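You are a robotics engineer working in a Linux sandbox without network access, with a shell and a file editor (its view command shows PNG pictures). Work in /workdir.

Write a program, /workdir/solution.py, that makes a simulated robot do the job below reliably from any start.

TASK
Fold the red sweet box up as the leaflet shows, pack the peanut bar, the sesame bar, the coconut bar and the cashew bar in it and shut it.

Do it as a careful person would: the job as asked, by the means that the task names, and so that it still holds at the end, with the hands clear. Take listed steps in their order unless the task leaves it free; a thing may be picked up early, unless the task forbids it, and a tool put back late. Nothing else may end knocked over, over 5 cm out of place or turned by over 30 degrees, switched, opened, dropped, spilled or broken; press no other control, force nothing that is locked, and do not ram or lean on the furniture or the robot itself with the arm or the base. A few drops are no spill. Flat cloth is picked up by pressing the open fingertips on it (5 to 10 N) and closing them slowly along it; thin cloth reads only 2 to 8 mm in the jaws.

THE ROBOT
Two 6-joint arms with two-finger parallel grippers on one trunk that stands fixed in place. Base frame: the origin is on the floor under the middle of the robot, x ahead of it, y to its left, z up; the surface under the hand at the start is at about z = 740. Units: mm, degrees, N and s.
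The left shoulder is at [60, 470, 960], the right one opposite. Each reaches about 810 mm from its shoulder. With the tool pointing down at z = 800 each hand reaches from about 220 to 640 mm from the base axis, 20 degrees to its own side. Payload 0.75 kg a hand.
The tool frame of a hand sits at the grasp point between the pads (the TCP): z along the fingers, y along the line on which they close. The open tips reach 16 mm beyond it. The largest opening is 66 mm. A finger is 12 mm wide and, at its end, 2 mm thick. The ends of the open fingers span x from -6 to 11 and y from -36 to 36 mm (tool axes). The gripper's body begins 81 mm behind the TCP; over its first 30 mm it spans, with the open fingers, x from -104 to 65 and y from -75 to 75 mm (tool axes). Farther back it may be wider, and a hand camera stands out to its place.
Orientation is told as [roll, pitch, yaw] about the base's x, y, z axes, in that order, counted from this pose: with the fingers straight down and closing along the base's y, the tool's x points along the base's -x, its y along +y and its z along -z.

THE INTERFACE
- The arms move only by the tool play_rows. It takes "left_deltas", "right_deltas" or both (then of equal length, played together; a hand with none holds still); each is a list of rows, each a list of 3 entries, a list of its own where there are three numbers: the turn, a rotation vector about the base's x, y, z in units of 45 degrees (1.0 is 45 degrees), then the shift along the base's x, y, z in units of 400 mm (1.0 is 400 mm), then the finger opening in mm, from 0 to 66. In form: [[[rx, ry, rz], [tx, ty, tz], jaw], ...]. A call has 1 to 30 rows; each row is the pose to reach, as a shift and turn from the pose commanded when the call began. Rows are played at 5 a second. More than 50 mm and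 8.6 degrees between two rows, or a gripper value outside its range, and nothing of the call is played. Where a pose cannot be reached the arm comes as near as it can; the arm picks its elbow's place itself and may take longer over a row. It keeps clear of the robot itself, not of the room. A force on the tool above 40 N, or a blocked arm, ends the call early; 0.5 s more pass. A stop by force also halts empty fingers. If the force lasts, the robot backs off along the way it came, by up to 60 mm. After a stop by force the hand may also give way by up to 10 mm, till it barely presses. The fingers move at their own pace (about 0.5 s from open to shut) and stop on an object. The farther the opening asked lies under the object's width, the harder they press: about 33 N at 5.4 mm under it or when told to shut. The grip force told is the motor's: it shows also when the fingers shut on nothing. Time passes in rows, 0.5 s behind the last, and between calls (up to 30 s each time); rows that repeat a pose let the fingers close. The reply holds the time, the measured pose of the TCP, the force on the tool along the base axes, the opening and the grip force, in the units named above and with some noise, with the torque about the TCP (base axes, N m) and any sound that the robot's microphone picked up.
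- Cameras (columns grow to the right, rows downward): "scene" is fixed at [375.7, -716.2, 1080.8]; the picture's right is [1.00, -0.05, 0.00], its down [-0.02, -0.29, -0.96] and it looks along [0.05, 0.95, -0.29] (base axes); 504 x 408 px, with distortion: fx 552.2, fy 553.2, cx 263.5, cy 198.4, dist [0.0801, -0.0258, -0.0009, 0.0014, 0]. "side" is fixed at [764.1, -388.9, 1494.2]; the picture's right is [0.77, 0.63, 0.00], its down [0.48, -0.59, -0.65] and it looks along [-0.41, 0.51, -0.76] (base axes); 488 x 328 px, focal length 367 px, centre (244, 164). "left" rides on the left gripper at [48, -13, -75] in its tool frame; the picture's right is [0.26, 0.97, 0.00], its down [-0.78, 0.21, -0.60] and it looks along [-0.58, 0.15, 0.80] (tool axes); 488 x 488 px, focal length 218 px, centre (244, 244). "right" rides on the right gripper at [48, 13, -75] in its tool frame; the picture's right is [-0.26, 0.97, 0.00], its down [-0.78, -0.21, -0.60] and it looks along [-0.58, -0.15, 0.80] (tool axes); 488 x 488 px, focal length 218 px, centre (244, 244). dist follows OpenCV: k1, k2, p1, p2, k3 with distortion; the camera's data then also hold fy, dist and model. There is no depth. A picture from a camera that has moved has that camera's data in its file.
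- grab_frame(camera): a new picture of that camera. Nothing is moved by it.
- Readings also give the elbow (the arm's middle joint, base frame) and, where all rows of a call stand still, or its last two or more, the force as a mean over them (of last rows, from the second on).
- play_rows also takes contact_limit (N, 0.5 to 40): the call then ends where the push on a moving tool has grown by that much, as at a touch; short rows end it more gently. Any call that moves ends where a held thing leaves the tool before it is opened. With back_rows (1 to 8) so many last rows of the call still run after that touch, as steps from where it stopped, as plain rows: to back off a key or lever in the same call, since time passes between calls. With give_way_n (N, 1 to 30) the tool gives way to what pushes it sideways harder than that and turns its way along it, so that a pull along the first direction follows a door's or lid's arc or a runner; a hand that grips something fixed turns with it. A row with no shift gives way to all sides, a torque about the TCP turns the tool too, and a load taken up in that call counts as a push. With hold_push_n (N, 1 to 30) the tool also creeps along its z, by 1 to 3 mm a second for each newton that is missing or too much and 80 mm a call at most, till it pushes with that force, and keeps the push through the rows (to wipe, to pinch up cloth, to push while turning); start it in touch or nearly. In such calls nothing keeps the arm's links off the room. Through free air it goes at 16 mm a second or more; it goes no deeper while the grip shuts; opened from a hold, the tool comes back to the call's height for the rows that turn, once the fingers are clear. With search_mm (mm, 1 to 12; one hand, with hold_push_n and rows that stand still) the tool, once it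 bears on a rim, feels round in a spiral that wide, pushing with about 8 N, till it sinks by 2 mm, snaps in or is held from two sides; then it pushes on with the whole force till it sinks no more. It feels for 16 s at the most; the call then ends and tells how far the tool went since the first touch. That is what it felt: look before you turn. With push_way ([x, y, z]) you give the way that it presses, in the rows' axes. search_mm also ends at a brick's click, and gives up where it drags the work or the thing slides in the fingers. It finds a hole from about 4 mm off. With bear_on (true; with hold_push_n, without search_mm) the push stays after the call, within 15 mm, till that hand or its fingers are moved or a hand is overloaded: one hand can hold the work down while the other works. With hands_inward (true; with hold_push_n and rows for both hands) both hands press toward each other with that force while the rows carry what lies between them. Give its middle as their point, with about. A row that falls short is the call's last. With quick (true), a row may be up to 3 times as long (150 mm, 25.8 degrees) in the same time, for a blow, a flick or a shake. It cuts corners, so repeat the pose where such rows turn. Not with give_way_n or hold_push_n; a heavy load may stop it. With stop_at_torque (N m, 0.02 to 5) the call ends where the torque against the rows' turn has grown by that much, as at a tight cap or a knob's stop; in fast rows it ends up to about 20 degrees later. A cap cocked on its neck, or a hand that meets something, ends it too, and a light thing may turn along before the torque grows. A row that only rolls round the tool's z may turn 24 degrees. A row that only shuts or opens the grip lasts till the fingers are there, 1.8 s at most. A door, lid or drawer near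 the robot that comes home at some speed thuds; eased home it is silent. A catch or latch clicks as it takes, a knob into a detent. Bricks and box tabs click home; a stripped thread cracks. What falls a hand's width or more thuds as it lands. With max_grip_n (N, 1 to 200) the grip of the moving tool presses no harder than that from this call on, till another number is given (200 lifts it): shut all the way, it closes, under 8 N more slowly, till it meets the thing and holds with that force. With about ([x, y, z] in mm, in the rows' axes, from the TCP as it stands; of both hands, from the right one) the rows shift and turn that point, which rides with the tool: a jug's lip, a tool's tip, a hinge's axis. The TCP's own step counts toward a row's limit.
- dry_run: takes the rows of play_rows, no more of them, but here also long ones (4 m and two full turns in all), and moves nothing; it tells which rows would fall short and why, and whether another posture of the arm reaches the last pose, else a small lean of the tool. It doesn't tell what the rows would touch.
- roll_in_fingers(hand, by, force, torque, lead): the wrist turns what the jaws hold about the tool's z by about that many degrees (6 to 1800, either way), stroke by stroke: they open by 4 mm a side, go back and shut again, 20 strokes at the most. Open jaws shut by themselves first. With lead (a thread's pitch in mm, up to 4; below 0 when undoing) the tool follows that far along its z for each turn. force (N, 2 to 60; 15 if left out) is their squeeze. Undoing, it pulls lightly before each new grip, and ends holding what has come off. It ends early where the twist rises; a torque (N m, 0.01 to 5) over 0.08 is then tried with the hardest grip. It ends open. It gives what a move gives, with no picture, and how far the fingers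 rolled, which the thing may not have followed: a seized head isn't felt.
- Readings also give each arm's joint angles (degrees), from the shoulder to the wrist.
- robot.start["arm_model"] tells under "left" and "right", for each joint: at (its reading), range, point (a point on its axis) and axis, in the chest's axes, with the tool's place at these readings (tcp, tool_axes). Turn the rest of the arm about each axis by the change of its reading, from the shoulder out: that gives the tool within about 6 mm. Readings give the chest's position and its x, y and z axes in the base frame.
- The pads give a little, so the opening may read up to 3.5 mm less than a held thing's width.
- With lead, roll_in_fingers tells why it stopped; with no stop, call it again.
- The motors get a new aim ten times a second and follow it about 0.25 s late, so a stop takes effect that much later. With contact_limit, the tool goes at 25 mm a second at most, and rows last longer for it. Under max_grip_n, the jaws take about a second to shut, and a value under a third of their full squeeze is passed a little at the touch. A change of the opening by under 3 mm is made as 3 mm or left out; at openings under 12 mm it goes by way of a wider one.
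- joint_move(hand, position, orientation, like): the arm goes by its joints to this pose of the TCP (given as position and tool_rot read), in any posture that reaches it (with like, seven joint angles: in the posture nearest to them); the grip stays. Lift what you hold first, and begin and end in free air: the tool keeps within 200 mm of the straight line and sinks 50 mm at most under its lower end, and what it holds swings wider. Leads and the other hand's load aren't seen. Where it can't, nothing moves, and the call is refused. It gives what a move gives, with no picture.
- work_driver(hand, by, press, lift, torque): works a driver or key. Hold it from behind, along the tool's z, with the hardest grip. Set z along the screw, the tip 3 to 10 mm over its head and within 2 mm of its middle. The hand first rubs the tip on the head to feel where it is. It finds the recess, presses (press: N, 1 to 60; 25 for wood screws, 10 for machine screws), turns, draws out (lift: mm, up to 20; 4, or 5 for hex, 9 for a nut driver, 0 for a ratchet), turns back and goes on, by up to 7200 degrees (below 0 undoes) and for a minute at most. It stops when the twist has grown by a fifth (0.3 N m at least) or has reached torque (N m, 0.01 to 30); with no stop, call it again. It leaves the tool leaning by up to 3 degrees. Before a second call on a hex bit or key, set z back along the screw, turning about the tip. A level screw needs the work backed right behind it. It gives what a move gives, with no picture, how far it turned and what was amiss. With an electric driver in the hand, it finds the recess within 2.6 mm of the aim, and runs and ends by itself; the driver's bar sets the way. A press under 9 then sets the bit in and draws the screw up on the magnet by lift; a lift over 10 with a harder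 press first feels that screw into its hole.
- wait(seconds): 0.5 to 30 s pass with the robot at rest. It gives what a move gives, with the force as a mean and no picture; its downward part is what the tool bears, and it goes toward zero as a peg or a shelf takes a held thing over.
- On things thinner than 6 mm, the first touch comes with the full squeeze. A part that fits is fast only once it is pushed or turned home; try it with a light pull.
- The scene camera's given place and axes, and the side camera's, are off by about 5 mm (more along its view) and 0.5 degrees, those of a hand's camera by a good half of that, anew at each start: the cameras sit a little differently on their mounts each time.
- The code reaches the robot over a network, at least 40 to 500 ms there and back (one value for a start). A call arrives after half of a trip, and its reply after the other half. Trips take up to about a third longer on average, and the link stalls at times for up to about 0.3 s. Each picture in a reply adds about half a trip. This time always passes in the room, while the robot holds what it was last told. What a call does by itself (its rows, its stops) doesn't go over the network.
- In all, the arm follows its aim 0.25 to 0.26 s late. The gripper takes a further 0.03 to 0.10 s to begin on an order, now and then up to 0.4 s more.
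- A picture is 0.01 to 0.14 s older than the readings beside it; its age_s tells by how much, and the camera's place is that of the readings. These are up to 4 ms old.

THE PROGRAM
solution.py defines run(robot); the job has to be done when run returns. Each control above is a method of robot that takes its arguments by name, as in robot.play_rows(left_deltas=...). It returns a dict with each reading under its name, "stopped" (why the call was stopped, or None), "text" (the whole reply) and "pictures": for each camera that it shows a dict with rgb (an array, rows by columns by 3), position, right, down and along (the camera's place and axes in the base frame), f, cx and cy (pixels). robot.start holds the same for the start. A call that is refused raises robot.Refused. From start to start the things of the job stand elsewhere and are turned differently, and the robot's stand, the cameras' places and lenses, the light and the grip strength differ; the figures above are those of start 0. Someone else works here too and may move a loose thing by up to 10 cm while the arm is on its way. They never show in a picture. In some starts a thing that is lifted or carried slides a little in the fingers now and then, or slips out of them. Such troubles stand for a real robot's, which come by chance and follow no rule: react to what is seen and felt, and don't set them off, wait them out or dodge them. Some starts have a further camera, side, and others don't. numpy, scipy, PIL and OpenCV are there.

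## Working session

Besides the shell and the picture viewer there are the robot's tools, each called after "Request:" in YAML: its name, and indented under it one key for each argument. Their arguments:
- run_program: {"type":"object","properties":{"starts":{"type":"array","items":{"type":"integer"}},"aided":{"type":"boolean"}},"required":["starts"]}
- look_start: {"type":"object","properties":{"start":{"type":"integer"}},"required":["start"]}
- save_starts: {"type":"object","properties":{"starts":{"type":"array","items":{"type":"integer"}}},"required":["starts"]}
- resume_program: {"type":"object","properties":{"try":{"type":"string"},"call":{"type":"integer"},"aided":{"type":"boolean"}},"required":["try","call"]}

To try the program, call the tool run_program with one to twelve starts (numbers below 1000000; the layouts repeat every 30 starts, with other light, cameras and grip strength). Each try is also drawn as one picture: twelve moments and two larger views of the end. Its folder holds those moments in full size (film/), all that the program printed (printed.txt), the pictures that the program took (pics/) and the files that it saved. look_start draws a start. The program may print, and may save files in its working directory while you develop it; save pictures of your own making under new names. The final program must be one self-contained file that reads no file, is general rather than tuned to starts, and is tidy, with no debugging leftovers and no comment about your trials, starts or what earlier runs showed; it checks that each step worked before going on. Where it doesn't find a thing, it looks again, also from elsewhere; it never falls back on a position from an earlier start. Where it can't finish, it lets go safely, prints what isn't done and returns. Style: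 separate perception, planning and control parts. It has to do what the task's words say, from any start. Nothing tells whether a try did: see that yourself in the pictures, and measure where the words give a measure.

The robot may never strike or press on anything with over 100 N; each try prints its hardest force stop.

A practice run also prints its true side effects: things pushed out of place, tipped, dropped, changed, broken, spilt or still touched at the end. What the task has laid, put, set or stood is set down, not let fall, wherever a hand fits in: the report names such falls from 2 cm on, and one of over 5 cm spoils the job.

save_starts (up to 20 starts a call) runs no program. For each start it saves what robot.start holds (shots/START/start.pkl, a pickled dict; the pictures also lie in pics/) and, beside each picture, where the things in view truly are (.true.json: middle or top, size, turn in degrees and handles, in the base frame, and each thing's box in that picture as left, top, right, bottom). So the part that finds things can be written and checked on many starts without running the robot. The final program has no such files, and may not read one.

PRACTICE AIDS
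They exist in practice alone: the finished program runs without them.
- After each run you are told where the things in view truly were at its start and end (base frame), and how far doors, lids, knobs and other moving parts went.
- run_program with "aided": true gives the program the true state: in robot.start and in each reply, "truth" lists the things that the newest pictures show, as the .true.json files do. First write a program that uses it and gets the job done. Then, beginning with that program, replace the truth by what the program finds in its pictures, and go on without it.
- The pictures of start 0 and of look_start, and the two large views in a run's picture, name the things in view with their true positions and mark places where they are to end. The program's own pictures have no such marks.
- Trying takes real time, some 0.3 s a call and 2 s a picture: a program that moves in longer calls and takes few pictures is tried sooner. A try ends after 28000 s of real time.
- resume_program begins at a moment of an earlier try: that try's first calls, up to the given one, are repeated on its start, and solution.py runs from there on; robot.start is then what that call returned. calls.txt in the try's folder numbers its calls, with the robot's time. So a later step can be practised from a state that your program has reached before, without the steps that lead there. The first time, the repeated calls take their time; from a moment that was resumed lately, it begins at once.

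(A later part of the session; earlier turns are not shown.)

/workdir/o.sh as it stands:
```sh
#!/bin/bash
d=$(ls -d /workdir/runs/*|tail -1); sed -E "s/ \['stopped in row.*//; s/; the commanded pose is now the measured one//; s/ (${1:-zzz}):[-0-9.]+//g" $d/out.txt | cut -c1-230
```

```bash
cd /workdir && ./o.sh 'lbe|rbe' | grep -v "'hand': -[0-9]}" | tail -n +7
```

```text
47 top  l[-2.5 80.2 19.8] e[-2.5  1.6 -1.5] f[-13  18  18] g65 ls:143.1 lfe:-15.4 rs:8.8 box[379 -25 741] y-1
48 held  l[-2.1 78.4 17.5] e[-2.1 -0.2 -3.8] f[-6 12 12] g66 ls:149.4 lfe:-40.5 rs:8.8 box[379 -25 741] y-1
52 look ('left', 'side') 432 [376.2 -26.1  -0.9] ls:88.1 lfe:-19.0 rs:8.8 box[379 -25 741] y-1
61 top  r[ -2.2 -80.3  22.4] e[-2.2 -1.7  1.1] f[-10 -14  15] g65 ls:88.0 lfe:-19.0 rs:141.0 rfe:-10.8 box[378 -27 741] y-1
62 held  r[ -2.  -78.6  20.4] e[-2.   0.  -0.9] f[-5 -8 11] g66 ls:88.0 lfe:-19.0 rs:146.3 rfe:-27.9 box[378 -27 741] y-1
66 look ('right', 'side') 446 [375.7 -27.2  -1.1] ls:88.0 lfe:-19.0 rs:86.2 rfe:-12.5 box[378 -27 741] y-1
CHECKPOINT sides 67
   ? call 77  left {'hand': -22}
79 held  l[-39.   81.7  23.2] e[-2.9  1.7 -0.6] f[ 3 -3 -4] g2 ls:89.5 lfe:135.5 rs:86.1 rfe:-12.5 box[378 -26 741] y-1
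   ? call 80  left {'hand': -22}
82 look ('left',) 82 [373.9 -28.1  -1.1] ls:88.3 lfe:79.8 rs:86.1 rfe:-12.5 box[378 -26 741] y-1
   ? call 83  left {'left back ear': 0}
   ? call 86  left {'hand': -23}
88 held  l[38.6 81.  23. ] e[ 2.4  1.  -0.6] f[ 4 -2 -6] g2 ls:89.6 lfe:79.8 rs:86.1 rfe:-12.5 box[379 -26 741] y-2
   ? call 89  left {'hand': -22}
91 look ('left',) 138 [376.7 -27.6  -1.5] ls:88.2 lfe:79.8 rs:86.1 rfe:-12.5 box[380 -26 741] y-2
   ? call 92  right {'hand': -10}
   ? call 93  right {'hand': -10}
   ? call 104  right {'hand': -16}
106 held  r[-39.1 -80.8  22.2] e[-2.9 -0.1 -2.2] f[-1  0  8] g3 ls:88.2 lfe:79.8 rs:93.0 rfe:135.2 box[379 -29 741] y-2
   ? call 107  right {'hand': -17}
109 look ('right',) 81 [375.1 -28.1  -1.4] ls:88.2 lfe:79.8 rs:86.4 rfe:79.5 box[379 -29 741] y-2
   ? call 115  right {'hand': -18}
117 held  r[ 36.  -82.3  23.2] e[-0.2 -1.6 -1.2] f[ 6  5 -7] g2 ls:88.2 lfe:79.7 rs:86.0 rfe:79.5 box[379 -29 741] y-2
   ? call 118  right {'hand': -19}
120 look ('right',) 115 [375.  -28.3  -1.9] ls:88.2 lfe:79.7 rs:86.6 rfe:79.5 box[379 -30 741] y-2
CHECKPOINT ears 121
132 look ('left', 'right', 'side') 631 [389.3  46.5 -79.7] front:0.6 lfe:79.7 rs:86.4 rfe:79.5 box[392  46 742] y-80
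CHECKPOINT turned 132
143 tipped  r[  -1.  -102.1   65.2] e[-0.8  0.6 -1.2] f[19 -9 -2] g2 front:33.4 ls:86.5 lfe:79.8 rs:86.5 rfe:79.8 box[391  55 776] y-80 TILT33
150 look ('left', 'right', 'side') 375 [392.5  48.2 -81. ] front:16.6 top:1.2 inner:0.6 ls:86.5 lfe:79.3 rs:86.5 rfe:79.2 box[395  47 743] y-81 TILT1
161 held  l[-98.3   2.1  15.5] e[-2.8  2.1 -4.2] f[-16  -9   7] g2 front:11.1 top:110.4 inner:6.6 lfe:79.3 rfe:79.2 box[395  47 741] y-81
163 held  l[-88.    2.5  40.2] e[-2.3  2.5 -5.3] f[ 1  0 -1] g2 front:41.2 top:76.6 inner:0.8 back:2.0 lfe:80.5 rfe:79.9 box[395  47 744] y-81 TILT2
167 look ('left', 'side') 311 [393.4  45.2 -80.4] front:20.5 top:64.4 lfe:79.8 rfe:79.5 box[395  47 741] y-81
CHECKPOINT creased 168
175 f42 F5.5  l[-80.2   3.2  11.1] e[-1.7  3.2 -2.7] f[-11  -5   2] g66 front:36.4 top:64.3 ls:84.9 lfe:79.8 rfe:79.5 box[392  45 741] y-81
178 f60 F11.0  l[-75.9   3.6  15.8] e[-2.   3.6 -2.3] f[ -4   6 -11] g66 front:42.6 top:64.3 back:1.4 ls:84.4 lfe:80.2 rfe:79.7 box[392  45 743] y-81 TILT1
179 f75 F13.2  l[-70.4   2.   17.4] e[-1.1  2.  -3.1] f[-7  3  1] g66 front:33.5 top:64.3 back:5.1 ls:84.4 lfe:79.9 rfe:79.6 box[392  45 747] y-81 TILT5
183 f87 F5.1  l[-62.1  -7.1  17.5] e[ 3.1 -7.1 -4. ] f[1 4 0] g66 front:23.0 top:64.3 back:7.9 ls:84.4 lfe:79.8 rfe:79.5 box[392  45 750] y-81 TILT8
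   ? call 184  left {'table': -4}
184 gap  l[-61.8  -7.7  16.4] e[ 2.7 -7.7 -5.1] f[2 2 1] g44 front:22.6 top:64.3 back:7.2 ls:84.4 lfe:79.8 rfe:79.5 box[392  45 749] y-81 TILT7
185 65 F[ 5.1 -0.   0. ]  l[-64.5  -8.8  11.6] e[ -0.1  -8.8 -10. ] f[ -4  -1 -12] g44 front:25.7 top:64.3 back:4.8 ls:84.4 lfe:79.8 rfe:79.5 box[392  45 747] y-81 TILT5
188 80 F[-2.3  0.  12.5]  l[-64.7  -0.4  20.4] e[-0.2 -0.4 -1.2] f[  1   1 -14] g41 front:30.9 top:64.3 back:8.4 ls:84.4 lfe:79.8 rfe:79.5 box[392  45 750] y-81 TILT8
192 92 F[6.7 0.  2.5]  l[-66.3   8.2  23.6] e[-1.9  8.2  2. ] f[-5  0 -7] g39 front:36.2 top:64.3 back:8.7 ls:84.4 lfe:79.8 rfe:79.5 box[393  45 751] y-81 TILT9
196 104 F[11.   0.   3.5]  l[-65.9   7.7  20.4] e[-1.5  7.7 -1.2] f[-14  -1   3] g36 front:44.4 top:64.3 back:7.1 ls:84.0 lfe:80.3 rfe:79.9 box[393  45 749] y-81 TILT7
200 116 F[11.9  0.   2.8]  l[-65.5   8.2  21.8] e[-1.   8.2  0.3] f[-19  -6   2] g33 front:49.4 top:64.3 back:7.7 ls:83.3 lfe:81.1 rfe:80.8 box[393  45 750] y-81 TILT8
201 130 F[12.8  0.   2.8]  l[-66.3   8.3  21.3] e[-1.8  8.3 -0.2] f[-20  -6   2] g26 front:56.8 top:55.0 back:7.4 ls:82.5 lfe:82.6 rfe:82.2 box[393  45 749] y-81 TILT7
  !call 202 stopped stopped in row 3 (left hand): the held thing left the tool
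  !call 203 stopped stopped in row 2 (left hand): the held thing left the tool
207 145 F[2.5 0.  2.8]  l[-59.2  -2.6  23.7] e[ 5.2 -2.6  2.1] f[-4  0  0] g23 r[50.5  4.2  6.6] e[0. 0. 0.] f[ 2 -4  2] g0 front:61.4 top:51.6 inner:-1.4 back:9.2 ls:81.6 lfe:83.2 rfe:82.8 box[394  39 752] y-79 TILT9
211 160 F[2.8 0.  2.8]  l[-65.1  -1.3  18.2] e[-0.7 -1.3 -3.4] f[-11  -5   3] g17 r[51.1  5.1  6.8] e[0. 0. 0.] f[ 2 -2  0] g0 front:58.8 top:51.5 inner:-1.3 back:7.6 ls:81.5 lfe:82.5 rfe:81.9 box[395  38 750] y-80 TILT8
212 170 F[2.4 0.  2.8]  l[-63.7  -1.3  18.8] e[ 0.8 -1.3 -2.8] f[-7 -3  1] g14 r[50.9  5.1  6.9] e[0. 0. 0.] f[ 2 -2  1] g0 front:60.4 top:51.5 inner:-1.1 back:6.7 ls:81.3 lfe:82.8 rfe:82.2 box[395  34 749] y-80 TILT7
215 180 F[-1.   0.   2.8]  l[-62.8  -1.9  18.6] e[ 1.7 -1.9 -3. ] f[-6 -4  2] g11 r[50.1  4.5  7. ] e[0. 0. 0.] f[ 2 -1  1] g0 front:64.6 top:45.6 inner:-1.6 back:6.3 ls:81.3 lfe:83.8 rfe:83.3 box[395  35 749] y-80 TILT7
216 shut  l[-63.5  -1.1  18.4] e[ 1.  -1.1 -3.2] f[-6 -4  2] g3 r[49.8  4.6  7. ] e[0. 0. 0.] f[ 1 -1  2] g0 front:77.1 top:25.9 inner:-5.5 back:5.1 ls:81.2 lfe:86.7 rfe:86.5 box[394  40 748] y-80 TILT6
217 held  l[-63.5  -1.   18.2] e[ 1.  -1.  -3.4] f[-4 -3  1] g3 r[49.7  4.5  6.9] e[0. 0. 0.] f[ 2 -1  1] g0 front:77.5 top:25.5 inner:-5.5 back:5.0 ls:81.2 lfe:86.8 rfe:86.5 box[394  40 748] y-80 TILT5
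221 look ('left', 'side', 'scene') 443 [392.9  32.  -80.3] front:44.2 top:46.9 inner:-0.7 ls:81.2 lfe:79.7 rfe:79.5 box[396  33 742] y-80
CHECKPOINT rolled 222
```

```bash
cd /workdir && ls && wc -l src/*.py dev/*.py && cat build.sh o.sh
```

```text
__pycache__
build.sh
dev
mont.py
o.sh
pics
runs
shots
solution.py
src
start0
tmp
    72 src/00_head.py
   206 src/10_models.py
   278 src/20_perception.py
   219 src/30_control.py
    98 src/40_planning.py
   156 src/50_skills.py
    19 dev/an1.py
    23 dev/an10.py
    10 dev/an11.py
    10 dev/an12.py
    10 dev/an13.py
    26 dev/an14.py
    29 dev/an2.py
    16 dev/an3.py
    34 dev/an4.py
    17 dev/an5.py
    15 dev/an6.py
    10 dev/an7.py
     8 dev/an8.py
    10 dev/an9.py
    64 dev/base.py
    93 dev/dbg.py
    11 dev/e1.py
    20 dev/e2.py
    21 dev/e3.py
    27 dev/fake.py
    23 dev/kin.py
   119 dev/model.py
    87 dev/old_skills.py
    40 dev/ortho.py
    22 dev/plot.py
    12 dev/see.py
    40 dev/util.py
    22 dev/x1.py
     8 dev/x10.py
    17 dev/x11.py
    17 dev/x12.py
    16 dev/x13.py
    23 dev/x14.py
    24 dev/x15.py
    26 dev/x16.py
    48 dev/x17.py
    25 dev/x18.py
    75 dev/x19.py
    24 dev/x2.py
    67 dev/x20.py
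    23 dev/x3.py
    22 dev/x4.py
    28 dev/x5.py
    19 dev/x6.py
    13 dev/x7.py
    23 dev/x8.py
    25 dev/x9.py
  2390 total
#!/bin/bash
# build.sh experiment.py [checkpoint]
cd /workdir
{ cat src/[0-8]*.py dev/dbg.py; if [ -n "$2" ]; then python3 -c "import base64;print('import base64\nCK=base64.b64decode(%r)'%base64.b64encode(open('$2','rb').read()))"; else echo "CK=None"; fi; cat $1; cat <<'F'
def run(robot):
    rig=restore(robot,CK) if CK else Rig(Spy(robot))
    try: experiment(rig)
    except Exception: log(traceback.format_exc())
F
} > solution.py; python3 -m py_compile solution.py
#!/bin/bash
d=$(ls -d /workdir/runs/*|tail -1); sed -E "s/ \['stopped in row.*//; s/; the commanded pose is now the measured one//; s/ (${1:-zzz}):[-0-9.]+//g" $d/out.txt | cut -c1-230
```

```bash
cd /workdir && cat src/00_head.py src/10_models.py
```

```text
"""Fold the red sweet box as the leaflet shows, pack the four bars in it and shut it.

Parts: models (box, hand, arm), perception, control, planning, the job.
Units: mm, degrees, N.  Box axes: u towards the lid, v to the left, w up.
"""
import cv2
import numpy as np
from scipy.ndimage import map_coordinates
from scipy.spatial import cKDTree
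from scipy.spatial.transform import Rotation

HANDS = ("left", "right")
SIGN = {"left": 1, "right": -1}
OTHER = {"left": "right", "right": "left"}
TABLE = 740.0
UP = np.array([0.0, 0.0, 1.0])
DOWNWARD = np.diag([-1.0, 1.0, -1.0])
DEG = np.pi / 180


class Trouble(Exception):
    """A step did not work and cannot be mended."""


def vec(*values):
    return np.array(values, float)


def unit(v):
    return np.asarray(v, float) / np.linalg.norm(v)


def turn(rotvec):
    """Rotation matrix of a rotation vector given in degrees."""
    return cv2.Rodrigues(np.asarray(rotvec, float) * DEG)[0]


def turn_of(R):
    """Rotation vector, in degrees, of a rotation matrix."""
    return Rotation.from_matrix(R).as_rotvec(degrees=True)


def attitude(roll, pitch, yaw):
    return turn((0, 0, yaw)) @ turn((0, pitch, 0)) @ turn((roll, 0, 0)) @ DOWNWARD


def leaning(tilt, toward, yaw=0.0):
    """Axes of a hand that points down at this yaw and then leans its wrist towards a compass angle."""
    return turn(tilt * vec(-sind(toward), cosd(toward), 0)) @ attitude(0, 0, yaw)


def squared_up(M):
    u, _, v = np.linalg.svd(np.asarray(M, float))
    return u @ v


def skew(v):
    return np.array([[0, -v[2], v[1]], [v[2], 0, -v[0]], [-v[1], v[0], 0]])


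def wrap(angle, period=360.0):
    return (angle + period / 2) % period - period / 2


def cosd(a):
    return np.cos(a * DEG)


def sind(a):
    return np.sin(a * DEG)


# ======================================================================== models

CARD = 3.0


def blank_panels():
    """name -> (parent, point on the crease, crease axis, outline), all as the blank lies flat."""
    def strip(u0, u1, v0, v1=None):
        return [(u0, -v0), (u1, -(v1 or v0)), (u1, v1 or v0), (u0, v0)]

    panels = {
        "base": (None, (0, 0), (1, 0), strip(-62.6, 62.6, 101.5)),
        "front": ("base", (-62.6, 0), (0, 1), strip(-103.7, -62.6, 101.5)),
        "top": ("front", (-103.7, 0), (0, 1), strip(-110.4, -103.7, 98.8)),
        "inner": ("top", (-110.4, 0), (0, 1), strip(-148.5, -110.4, 96, 98.8)),
        "back": ("base", (62.6, 0), (0, -1), strip(62.6, 103.4, 101.5)),
        "lid": ("back", (103.4, 0), (0, -1), strip(103.4, 218.9, 97.1)),
        "flap": ("lid", (218.9, 0), (0, -1), strip(218.9, 251.2, 93, 81)),
    }
    for hand, s in SIGN.items():
        def mirrored(*points):
            return [(u, s * v) for u, v in points][::s]

        panels[hand + " side"] = ("base", (0, s * 101.5), (s, 0), mirrored(
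            (-59.2, 101.5), (59.2, 101.5), (59.2, 142.7), (-59.2, 142.7)))
        panels[hand + " front ear"] = (hand + " side", (-59.2, 0), (0, 1), mirrored(
            (-112.4, 104), (-59.2, 104), (-59.2, 141.2), (-92, 141.2), (-112.4, 131)))
        panels[hand + " back ear"] = (hand + " side", (59.2, 0), (0, -1), mirrored(
            (59.2, 104), (107.6, 104), (107.6, 131), (88, 141.2), (59.2, 141.2)))
        panels[hand + " wing"] = ("lid", (0, s * 97.1), (s, 0), mirrored(
            (109.5, 97.1), (211, 97.1), (199, 130.2), (147, 130.2), (132, 123.5), (119, 112.5)))
    return panels


PANELS = blank_panels()
INDEX = {name: i for i, name in enumerate(PANELS)}
OUTLINES = [np.array(panel[3], float) for panel in PANELS.values()]


def carried_by():
    """[i, j] tells whether folding crease j moves panel i."""
    table = np.zeros((len(PANELS), len(PANELS)), bool)
    for name, i in INDEX.items():
        while name != "base":
            table[i, INDEX[name]] = True
            name = PANELS[name][0]
    return table


def rim_samples(step=4.0):
    """Rows of (panel, u, v, du, dv) along all outlines."""
    rows = []
    for i, outline in enumerate(OUTLINES):
        for a, b in zip(outline, np.roll(outline, -1, 0)):
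            n = max(1, int(np.linalg.norm(b - a) / step))
            rows += [(i, *(a + (b - a) * (k + 0.5) / n), *unit(b - a)) for k in range(n)]
    return np.array(rows)


def half_spaces(outline):
    edge = np.roll(outline, -1, 0) - outline
    sides = np.c_[edge[:, 1], -edge[:, 0], np.zeros(len(edge))] / np.linalg.norm(edge, axis=1)[:, None]
    return np.vstack([sides, UP, -UP]), np.r_[(sides[:, :2] * outline).sum(1), CARD, 0]


CARRIED_BY = carried_by()
RIM = rim_samples()
SOLIDS = [half_spaces(outline) for outline in OUTLINES]


class Box:
    """The box in one state: x, y, z, two tilts and yaw of its base, then the crease angles."""

    def __init__(self, state):
        self.state = np.array(state, float)
        self.p = self.state[:3]
        self.yaw = self.state[5]
        self.R = turn((*self.state[3:5], 0)) @ turn((0, 0, self.yaw))
        axes, origins, pivots, hinges = [], [], [], []
        for i, (parent, crease, axis, _) in enumerate(PANELS.values()):
            R, t = (axes[INDEX[parent]], origins[INDEX[parent]]) if parent else (self.R, self.p)
            crease, axis = vec(*crease, CARD / 2), vec(*axis, 0)
            fold = turn(axis * (self.state[5 + i] if parent else 0))
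            pivots.append(R @ crease + t)
            hinges.append(R @ axis)
            axes.append(R @ fold)
            origins.append(t + R @ (crease - fold @ crease))
        self.axes, self.origins = np.array(axes), np.array(origins)
        self.pivots, self.hinges = np.array(pivots), np.array(hinges)

    def __getitem__(self, name):
        return self.state[5 + INDEX[name]]

    def folded(self, angles):
        state = self.state.copy()
        for name, angle in angles.items():
            state[5 + INDEX[name]] = angle
        return Box(state)

    def at(self, u, v, w=0.0, panel="base"):
        """Where a point given on the flat blank is now; w is 0 on the outer face."""
        return self.axes[INDEX[panel]] @ vec(u, v, w) + self.origins[INDEX[panel]]

    def local(self, points):
        return (points - self.p) @ self.R

    def distances(self, points):
        """For each panel, roughly how near the nearest of these points comes to it."""
        return vec(*[((points - t) @ R @ normals.T - offsets).max(1).min()
                     for R, t, (normals, offsets) in zip(self.axes, self.origins, SOLIDS)])

    def first_hit(self, eye, rays):
        """For rays eye + t * ray: the panel met first (or -1) and its t."""
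        nearest, panel = np.full(len(rays), np.inf), np.full(len(rays), -1)
        for i, (normals, offsets) in enumerate(SOLIDS):
            slope = rays @ self.axes[i] @ normals.T
            slope[np.abs(slope) < 1e-9] = 1e-9
            t = (offsets - normals @ ((eye - self.origins[i]) @ self.axes[i])) / slope
            enter, leave = np.where(slope < 0, t, -np.inf).max(1), np.where(slope > 0, t, np.inf).min(1)
            hit = (enter < leave) & (enter > 0) & (enter < nearest)
            nearest[hit], panel[hit] = enter[hit], i
        return panel, nearest


TIP_X, TIP_Z = 2.8, 15.6
TIP = vec(TIP_X, 0, TIP_Z)


def shell(*sections, step=9.0):
    """Points on a solid given by its cross-sections (z, x from, x to, y from, y to)."""
    def spaced(a, b, length):
        return np.linspace(a, b, 2 + int(length / step))

    points = []
    for a, b in zip(sections, sections[1:]):
        for z, x0, x1, y0, y1 in spaced(a, b, abs(b[0] - a[0])):
            points += [(x, y, z) for x in spaced(x0, x1, x1 - x0) for y in spaced(y0, y1, y1 - y0)
                       if x in (x0, x1) or y in (y0, y1) or z in (sections[0][0], sections[-1][0])]
    return np.array(points)


FINGER = shell((TIP_Z, -2.3, 7.9, 0, 2.4), (-25, -21, 19, 3.3, 19), (-48, -31, 28, 5, 25), (-81, -24, 20, 6, 27), step=5)
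GRIPPER = np.vstack([shell((z0, *section), (z1, *section), step=12) for z0, z1, *section in (
    (-77, -105, -33, 22, -75, 75), (-72, -97, 22, 65, -28, 28), (-98, -140, -105, -38, -25, 25),
    (-105, -225, -40, 28, -36, 36))])
STAND_FRONT, STAND_TOP = 178.0, 833.0


def hand_points(jaw):
    """Points all over a hand with this opening, in its tool frame."""
    finger = FINGER + vec(0, jaw / 2, 0)
    return np.vstack([finger, finger * vec(1, -1, 1), GRIPPER])


def camera_mount(hand):
    """Nominal place and axes (right, down, along as columns) of a hand's camera in its tool frame."""
    s = SIGN[hand]
    axes = [[s * 0.2555, 0.9668, 0], [-0.7755, s * 0.205, -0.597], [-0.5773, s * 0.1523, 0.8022]]
    return vec(48.2, -s * 13.1, -74.4), squared_up(np.transpose(axes))


class Chain:
    """Kinematics of one arm by its readings, from the robot's own description."""

    def __init__(self, model, chest, chest_axes):
        used = [0, 1, 3, 4, 5, 6]
        R = squared_up(np.transpose(chest_axes))
        self.at = np.array(model["at"])[used]
        self.limits = np.array(model["range"])[used].T
        self.points = np.array(model["point"])[used] @ R.T + chest
        self.axes = np.array([unit(R @ model["axis"][j]) for j in used])
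        self.tcp = R @ model["tcp"] + chest
        self.tool = R @ squared_up(np.transpose(model["tool_axes"]))

    def frames(self, q):
        R, t, points, axes = np.eye(3), np.zeros(3), [], []
        for angle, point, axis in zip(q - self.at, self.points, self.axes):
            points.append(R @ point + t)
            axes.append(R @ axis)
            step = turn(axis * angle)
            t = t + R @ (point - step @ point)
            R = R @ step
        return R @ self.tcp + t, R @ self.tool, np.array(points), np.array(axes)

    def pose(self, q):
        return self.frames(q)[:2]

    def jacobian(self, q, point=None):
        """mm and degrees of a point riding on the tool, for each degree of each joint."""
        p, _, points, axes = self.frames(q)
        return np.vstack([np.cross(axes, (p if point is None else point) - points).T * DEG, axes.T])

    def solve(self, p, R, q):
        """Joint angles near q for this pose, and by how much they miss it."""
        weight = vec(1, 1, 1, 3, 3, 3)
        for _ in range(40):
            p1, R1, points, axes = self.frames(q)
            miss = np.r_[p - p1, cv2.Rodrigues(R @ R1.T)[0].ravel() / DEG] * weight
            if np.abs(miss).max() < 0.02:
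                break
            J = np.vstack([np.cross(axes, p1 - points).T * DEG, axes.T]) * weight[:, None]
            step = np.linalg.solve(J.T @ J + 0.003 * np.eye(6), J.T @ miss)
            q = np.clip(q + step * min(1, 18 / np.abs(step).max()), *self.limits)
        return q, np.linalg.norm(miss)
```

```bash
cd /workdir && cat src/20_perception.py
```

```text
# ==================================================================== perception

class View:
    """One picture with its camera.  eye and R are moved to their best estimates by World."""

    def __init__(self, name, picture):
        self.name, self.rgb = name, picture["rgb"]
        self.eye = self.told_eye = np.array(picture["position"], float)
        self.R = self.told_R = squared_up(np.transpose([picture[k] for k in ("right", "down", "along")]))
        self.focal = vec(picture["f"], picture.get("fy") or picture["f"])
        self.centre = vec(picture["cx"], picture["cy"]) - 0.5
        self.dist = picture.get("dist")
        self.q = self.gap = None
        self.image = cv2.GaussianBlur(self.rgb.astype(np.float32), (0, 0), 0.7)
        r, g, b = cv2.split(self.image)
        self.size = vec(r.shape[1], r.shape[0])
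        self.light = np.maximum(r, np.maximum(g, b))
        self.redness = r - np.maximum(g, b)
        self.red = ((self.redness > 0.22 * r + 4) & (g - b < 0.5 * self.redness)).astype(np.float32)
        self.dark = 0.27 * np.percentile(self.light, 85)

    def project(self, points):
        X = (points - self.eye) @ self.R
        depth = np.maximum(X[..., 2], 1e-3)
        x, y = X[..., 0] / depth, X[..., 1] / depth
        if self.dist is not None:
            k1, k2, p1, p2, k3 = self.dist
            r2 = np.minimum(x * x + y * y, 1)
            k = 1 + r2 * (k1 + r2 * (k2 + r2 * k3))
            x, y = x * k + 2 * p1 * x * y + p2 * (r2 + 2 * x * x), y * k + p1 * (r2 + 2 * y * y) + 2 * p2 * x * y
        return np.stack([x, y], -1) * self.focal + self.centre

    def rays(self, pixels):
        x = (np.asarray(pixels, float) - self.centre) / self.focal
        if self.dist is not None and x.size:
            x = cv2.undistortPoints(x.reshape(-1, 1, 2), np.eye(3), vec(*self.dist)).reshape(x.shape)
        return np.concatenate([x, np.ones(x.shape[:-1] + (1,))], -1) @ self.R.T

    def shows(self, points, pixels, border=3):
        ahead = (points - self.eye) @ self.R[:, 2] > 25
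        return ahead & (pixels > border).all(-1) & (pixels < self.size - 1 - border).all(-1)

    def slope(self, points, normals):
        """Pixels along each picture normal for a shift of each point by 1 mm along x, y, z."""
        X, n = (points - self.eye) @ self.R, normals * self.focal
        return np.c_[n / X[:, 2:], -(n * X[:, :2]).sum(1) / X[:, 2] ** 2] @ self.R.T


def sample(image, pixels):
    return map_coordinates(image, [pixels[..., 1], pixels[..., 0]], order=1, mode="nearest")


def across(view, points, tangents, inward):
    """Pixels of edge points, their picture normals pointing away from inward, and pixels per mm."""
    pixels = view.project(points)
    along = view.project(points + tangents) - pixels
    scale = np.linalg.norm(along, axis=1) + 1e-9
    normals = np.c_[along[:, 1], -along[:, 0]] / scale[:, None]
    normals *= -np.sign(((view.project(inward) - pixels) * normals).sum(1))[:, None]
    return pixels, normals, scale


def steepest_fall(profiles, allowed, steps, least):
    """Where each profile (at half-pixel steps) falls most, and whether it falls enough."""
    fall, steps = profiles[:, 4:-8] - profiles[:, 8:-4], steps[6:-6]
    score = np.where(allowed, fall, 0) * (1 - 0.3 * (steps / steps[-1]) ** 2)
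    rows, j = np.arange(len(score)), score.argmax(1)
    found = (score[rows, j] > least) & (j > 0) & (j < len(steps) - 1)
    j = np.clip(j, 1, len(steps) - 2)
    a, b, c = fall[rows, j - 1], fall[rows, j], fall[rows, j + 1]
    return steps[j] + 0.25 * np.clip((a - c) / np.minimum(a - 2 * b + c, -1e-6), -2, 2), found


def search_lines(pixels, normals, reach):
    steps = np.arange(-reach - 3, reach + 3.01, 0.5)
    return steps, pixels[:, None] + normals[:, None] * steps[None, :, None]


def box_edges(box, view, reach):
    """Match the outline of the box against the red in the picture.

    Returns the panels, points, picture normals, matched pixels and weights of the matches.
    """
    panel = RIM[:, 0].astype(int)
    axes = box.axes[panel]
    outer = np.einsum("nij,nj->ni", axes[:, :, :2], RIM[:, 1:3]) + box.origins[panel]
    tangent, face = np.einsum("nij,nj->ni", axes[:, :, :2], RIM[:, 3:5]), axes[:, :, 2]
    outward = np.cross(tangent, face)
    inner_seen = (((view.eye - outer) * face).sum(1) > CARD / 2)[:, None]
    near, far = outer + face * CARD * inner_seen, outer + face * CARD * ~inner_seen
    rim_seen = ((view.eye - outer) * outward).sum(1) > 0
    rim_lit = (rim_seen & (outward[:, 2] > np.where(inner_seen, face, -face)[:, 2] - 0.3))[:, None]
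    points = np.where(rim_lit, far, near)
    pixels, normals, scale = across(view, points, tangent, np.where(rim_lit, near, points - outward))
    dark_rim = np.where(rim_seen, np.abs(((view.project(far) - pixels) * normals).sum(1)), 0)[:, None]
    i = np.nonzero(view.shows(points, pixels) & (scale > 0.12))[0]
    sight = points[i] - view.eye
    i = i[box.first_hit(view.eye, sight)[1] > 1 - 1.5 / np.linalg.norm(sight, axis=1)]
    for beyond in (1.0, 3.0):
        i = i[box.first_hit(view.eye, view.rays(pixels[i] + normals[i] * (dark_rim[i] + beyond)))[0] < 0]
    steps, lines = search_lines(pixels[i], normals[i], reach)
    red = sample(view.red, lines)
    behind = sample(view.light, lines[:, 12:] + (normals[i] * dark_rim[i])[:, None])
    allowed = (red[:, :-12] > 0.5) & (red[:, 12:] < 0.5) & (behind > view.dark)
    shift, found = steepest_fall(sample(view.redness, lines), allowed, steps, 6)
    i, shift = i[found], shift[found]
    return panel[i], points[i], normals[i], pixels[i] + normals[i] * shift[:, None], np.minimum(1, scale[i] * 4 / 3)


def finger_edges(view, p, R, reach):
    """Match the ends of the open fingers against the dark shapes in their own camera's picture."""
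    s, points, tangents, inward = SIGN[view.name], [], [], []
    for side, near_x, far_x in ((-s, 13.7, -3.2), (s, 12.9, -5.9)):
        corners = [vec(x, side * view.gap / 2, z) for x, z in ((near_x, 0), (7.9, TIP_Z), (-2.3, TIP_Z), (far_x, 0))]
        for a, b in zip(corners, corners[1:]):
            for t in np.linspace(0.2, 0.8, 7):
                points.append(a + (b - a) * t)
                tangents.append(unit(b - a))
                inward.append(vec(TIP_X, a[1], 5))
    points = np.array(points) @ R.T + p
    pixels, normals, _ = across(view, points, np.array(tangents) @ R.T, np.array(inward) @ R.T + p)
    steps, lines = search_lines(pixels, normals, reach)
    light = sample(view.light, lines)
    allowed = (light[:, :-12] < 1.3 * view.dark) & (light[:, 12:] > 1.7 * light[:, :-12])
    shift, found = steepest_fall(-light, allowed, steps, 12)
    return points[found], normals[found], (pixels + normals * shift[:, None])[found]


def find_blank(views):
    """x, y and yaw of the flat blank, by matching its shape to the red seen on the table."""
    cell = 5.0
    x, y = np.meshgrid(np.arange(-100, 900, cell), np.arange(-700, 700, cell))
    table = np.stack([x, y, np.full_like(x, TABLE + CARD)], -1)
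    votes = np.zeros(x.shape, np.float32)
    for view in views:
        pixels = view.project(table)
        seen = view.shows(table, pixels) & (sample(view.light, pixels) > view.dark)
        votes += seen * (2 * sample(view.red, pixels) - 1) * (0.5 if view.name in HANDS else 1)
    half, best = 60, (-np.inf,)
    for yaw in range(-180, 180, 3):
        shape = np.zeros((2 * half + 1, 2 * half + 1), np.uint8)
        for outline in OUTLINES:
            corners = outline @ turn((0, 0, yaw))[:2, :2].T / cell + half
            cv2.fillConvexPoly(shape, np.int32(corners * 16), 1, shift=4)
        pattern = 2.0 * shape - cv2.dilate(shape, np.ones((7, 7), np.uint8))
        pattern[cv2.erode(shape, np.ones((9, 9), np.uint8)) > 0] = 0.3
        score = cv2.filter2D(votes, -1, pattern.astype(np.float32), borderType=cv2.BORDER_CONSTANT)
        score += 0.5 * pattern[pattern < 0].sum() * len(views)
        k = np.unravel_index(score.argmax(), score.shape)
        best = max(best, (score[k], x[k], y[k], yaw))
    return best[1:]


class World:
    """One Gaussian estimate of the arms' reading errors, the cameras' mounts and the box."""

    ARM_SPREAD = [1.2, 0.8, 0.8, 2.8, 1.8, 3.0] + [2.5] * 3 + [0.3] * 3 + [3.0] * 3 + [0.3] * 3
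    PART = {"left": slice(0, 18), "right": slice(18, 36), "scene": slice(36, 42), "side": slice(42, 48),
            "box": slice(48, 53 + len(PANELS))}

    def __init__(self, chains):
        self.chains = chains
        fixed = [6.0] * 3 + [0.5] * 3
        spread = self.ARM_SPREAD * 2 + fixed * 2 + [20, 20, 0.1, 0.05, 0.05, 5] + [0.3] * (len(PANELS) - 1)
        self.x = np.zeros(len(spread))
        self.x[self.PART["box"].start + 2] = TABLE
        self.cov = np.diag(np.square(spread))

    @property
    def box(self):
        return Box(self.x[self.PART["box"]])

    def slot(self, name):
        pose = {"x": 0, "y": 1, "z": 2, "roll": 3, "pitch": 4, "yaw": 5}
        return self.PART["box"].start + (pose[name] if name in pose else 5 + INDEX[name])

    def expect(self, name, value, spread):
        """Forget what was known of one number of the box and take this guess for it."""
        i = self.slot(name)
        self.cov[i, :] = self.cov[:, i] = 0
        self.cov[i, i] = spread ** 2
        if value is not None:
            self.x[i] = value

    def spread(self, name):
        return np.sqrt(self.cov[self.slot(name), self.slot(name)])

    def tool(self, hand, q):
        """True pose of the TCP at these joint readings."""
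        x, shoulder = self.x[self.PART[hand]], self.chains[hand].points[1]
        p, R = self.chains[hand].pose(q + x[:6])
        stand = turn(x[9:12])
        return stand @ (p - shoulder) + shoulder + x[6:9], stand @ R

    def joints(self, hand, p, R, near):
        """Joint readings at which the TCP truly has this pose, and by how much they miss it."""
        x, shoulder = self.x[self.PART[hand]], self.chains[hand].points[1]
        stand = turn(x[9:12]).T
        q, miss = self.chains[hand].solve(stand @ (p - x[6:9] - shoulder) + shoulder, stand @ R, near + x[:6])
        return q - x[:6], miss

    def place(self, view, jitter=np.zeros(6)):
        """Put the view's camera at its best estimate; returns how that depends on the unknowns."""
        part, D = self.PART[view.name], np.zeros((6, len(self.x)))
        x = self.x[part]
        if view.name in HANDS:
            p, R = self.tool(view.name, view.q)
            offset, axes = camera_mount(view.name)
            view.eye, view.R = p + R @ (offset + x[12:15]), R @ turn(x[15:18]) @ axes
            chain, zero = self.chains[view.name], np.zeros((3, 3))
            D[:, part] = np.hstack([chain.jacobian(view.q + x[:6], view.eye), np.block(
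                [[np.eye(3), -skew(view.eye - chain.points[1]) * DEG, R, zero], [zero, np.eye(3), zero, R]])])
        else:
            view.eye, view.R = view.told_eye + x[:3], turn(x[3:]) @ view.told_R
            D[:, part] = np.eye(6)
        view.eye, view.R = view.eye + jitter[:3], turn(jitter[3:]) @ view.R
        return D

    def absorb(self, views, reaches=(8, 5, 3, 3), fingers=False, jitter=1.0):
        """Refine all unknowns by these views; returns the number of good edge matches."""
        n, prior = len(self.x), np.r_[self.x, np.zeros(6 * len(views))]
        stiffness = np.diag(np.r_[np.zeros(n), np.tile(1 / np.square(jitter * vec(.4, .4, .4, .1, .1, .1)), len(views))])
        stiffness[:n, :n] = np.linalg.inv(self.cov)
        state = prior.copy()
        for reach in reaches:
            noise, matches = max(0.7, reach / 5), [None] * len(views)
            for _ in range(4):
                box, normal, pull, good = self.box, stiffness.copy(), stiffness @ (prior - state), 0
                for k, view in enumerate(views):
                    own = slice(n + 6 * k, n + 6 * k + 6)
                    D = self.place(view, state[own])
                    if matches[k] is None:
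                        matches[k] = self._match(box, view, reach, fingers)
                    J, miss, weight = self._linearise(box, view, D, *matches[k], len(state), own)
                    weight = weight / (1 + (miss / noise) ** 2) / (3 * noise ** 2)
                    normal += J.T @ (J * weight[:, None])
                    pull += J.T @ (weight * miss)
                    good += int((np.abs(miss) < 1).sum())
                state += np.linalg.solve(normal, pull)
                self.x = state[:n].copy()
        self.cov = np.linalg.inv(normal)[:n, :n]
        return good

    def _match(self, box, view, reach, fingers):
        panel, points, normals, pixels, weight = box_edges(box, view, reach)
        flat = np.einsum("ni,nij->nj", points - box.origins[panel], box.axes[panel])
        own = None
        if fingers and view.name in HANDS and view.gap > 60:
            p, R = self._tool_of(view)
            tips, tip_normals, tip_pixels = finger_edges(view, p, R, reach)
            own = (tips - p) @ R, tip_normals, tip_pixels
        return (panel, flat, normals, pixels, weight), own

    def _tool_of(self, view):
        x, (offset, axes) = self.x[self.PART[view.name]], camera_mount(view.name)
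        R = view.R @ (turn(x[15:18]) @ axes).T
        return view.eye - R @ (offset + x[12:15]), R

    def _linearise(self, box, view, D, edges, tips, size, own):
        panel, flat, normals, pixels, weight = edges
        points = np.einsum("nij,nj->ni", box.axes[panel], flat) + box.origins[panel]
        G, J, first = view.slope(points, normals), np.zeros((len(panel), size)), self.PART["box"].start
        J[:, own] = -np.c_[G, np.cross(points - view.eye, G) * DEG]
        J[:, :len(self.x)] = J[:, own] @ D
        J[:, first:first + 6] = np.c_[G, np.cross(points - box.p, G) * DEG]
        swing = (np.cross(box.hinges, points[:, None] - box.pivots) * G[:, None]).sum(2) * DEG
        J[:, first + 6:len(self.x)] = (swing * CARRIED_BY[panel])[:, 1:]
        miss = ((pixels - view.project(points)) * normals).sum(1)
        if tips is not None:
            p, R = self._tool_of(view)
            points, mount = tips[0] @ R.T + p, self.PART[view.name].start + 12
            G, K = view.slope(points, tips[1]), np.zeros((len(points), size))
            K[:, mount:mount + 6] = -np.c_[G @ R, np.cross(points - view.eye, G) @ R * DEG]
            J, weight = np.vstack([J, K]), np.r_[weight, np.ones(len(K))]
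            miss = np.r_[miss, ((tips[2] - view.project(points)) * tips[1]).sum(1)]
        return J, miss, weight
```

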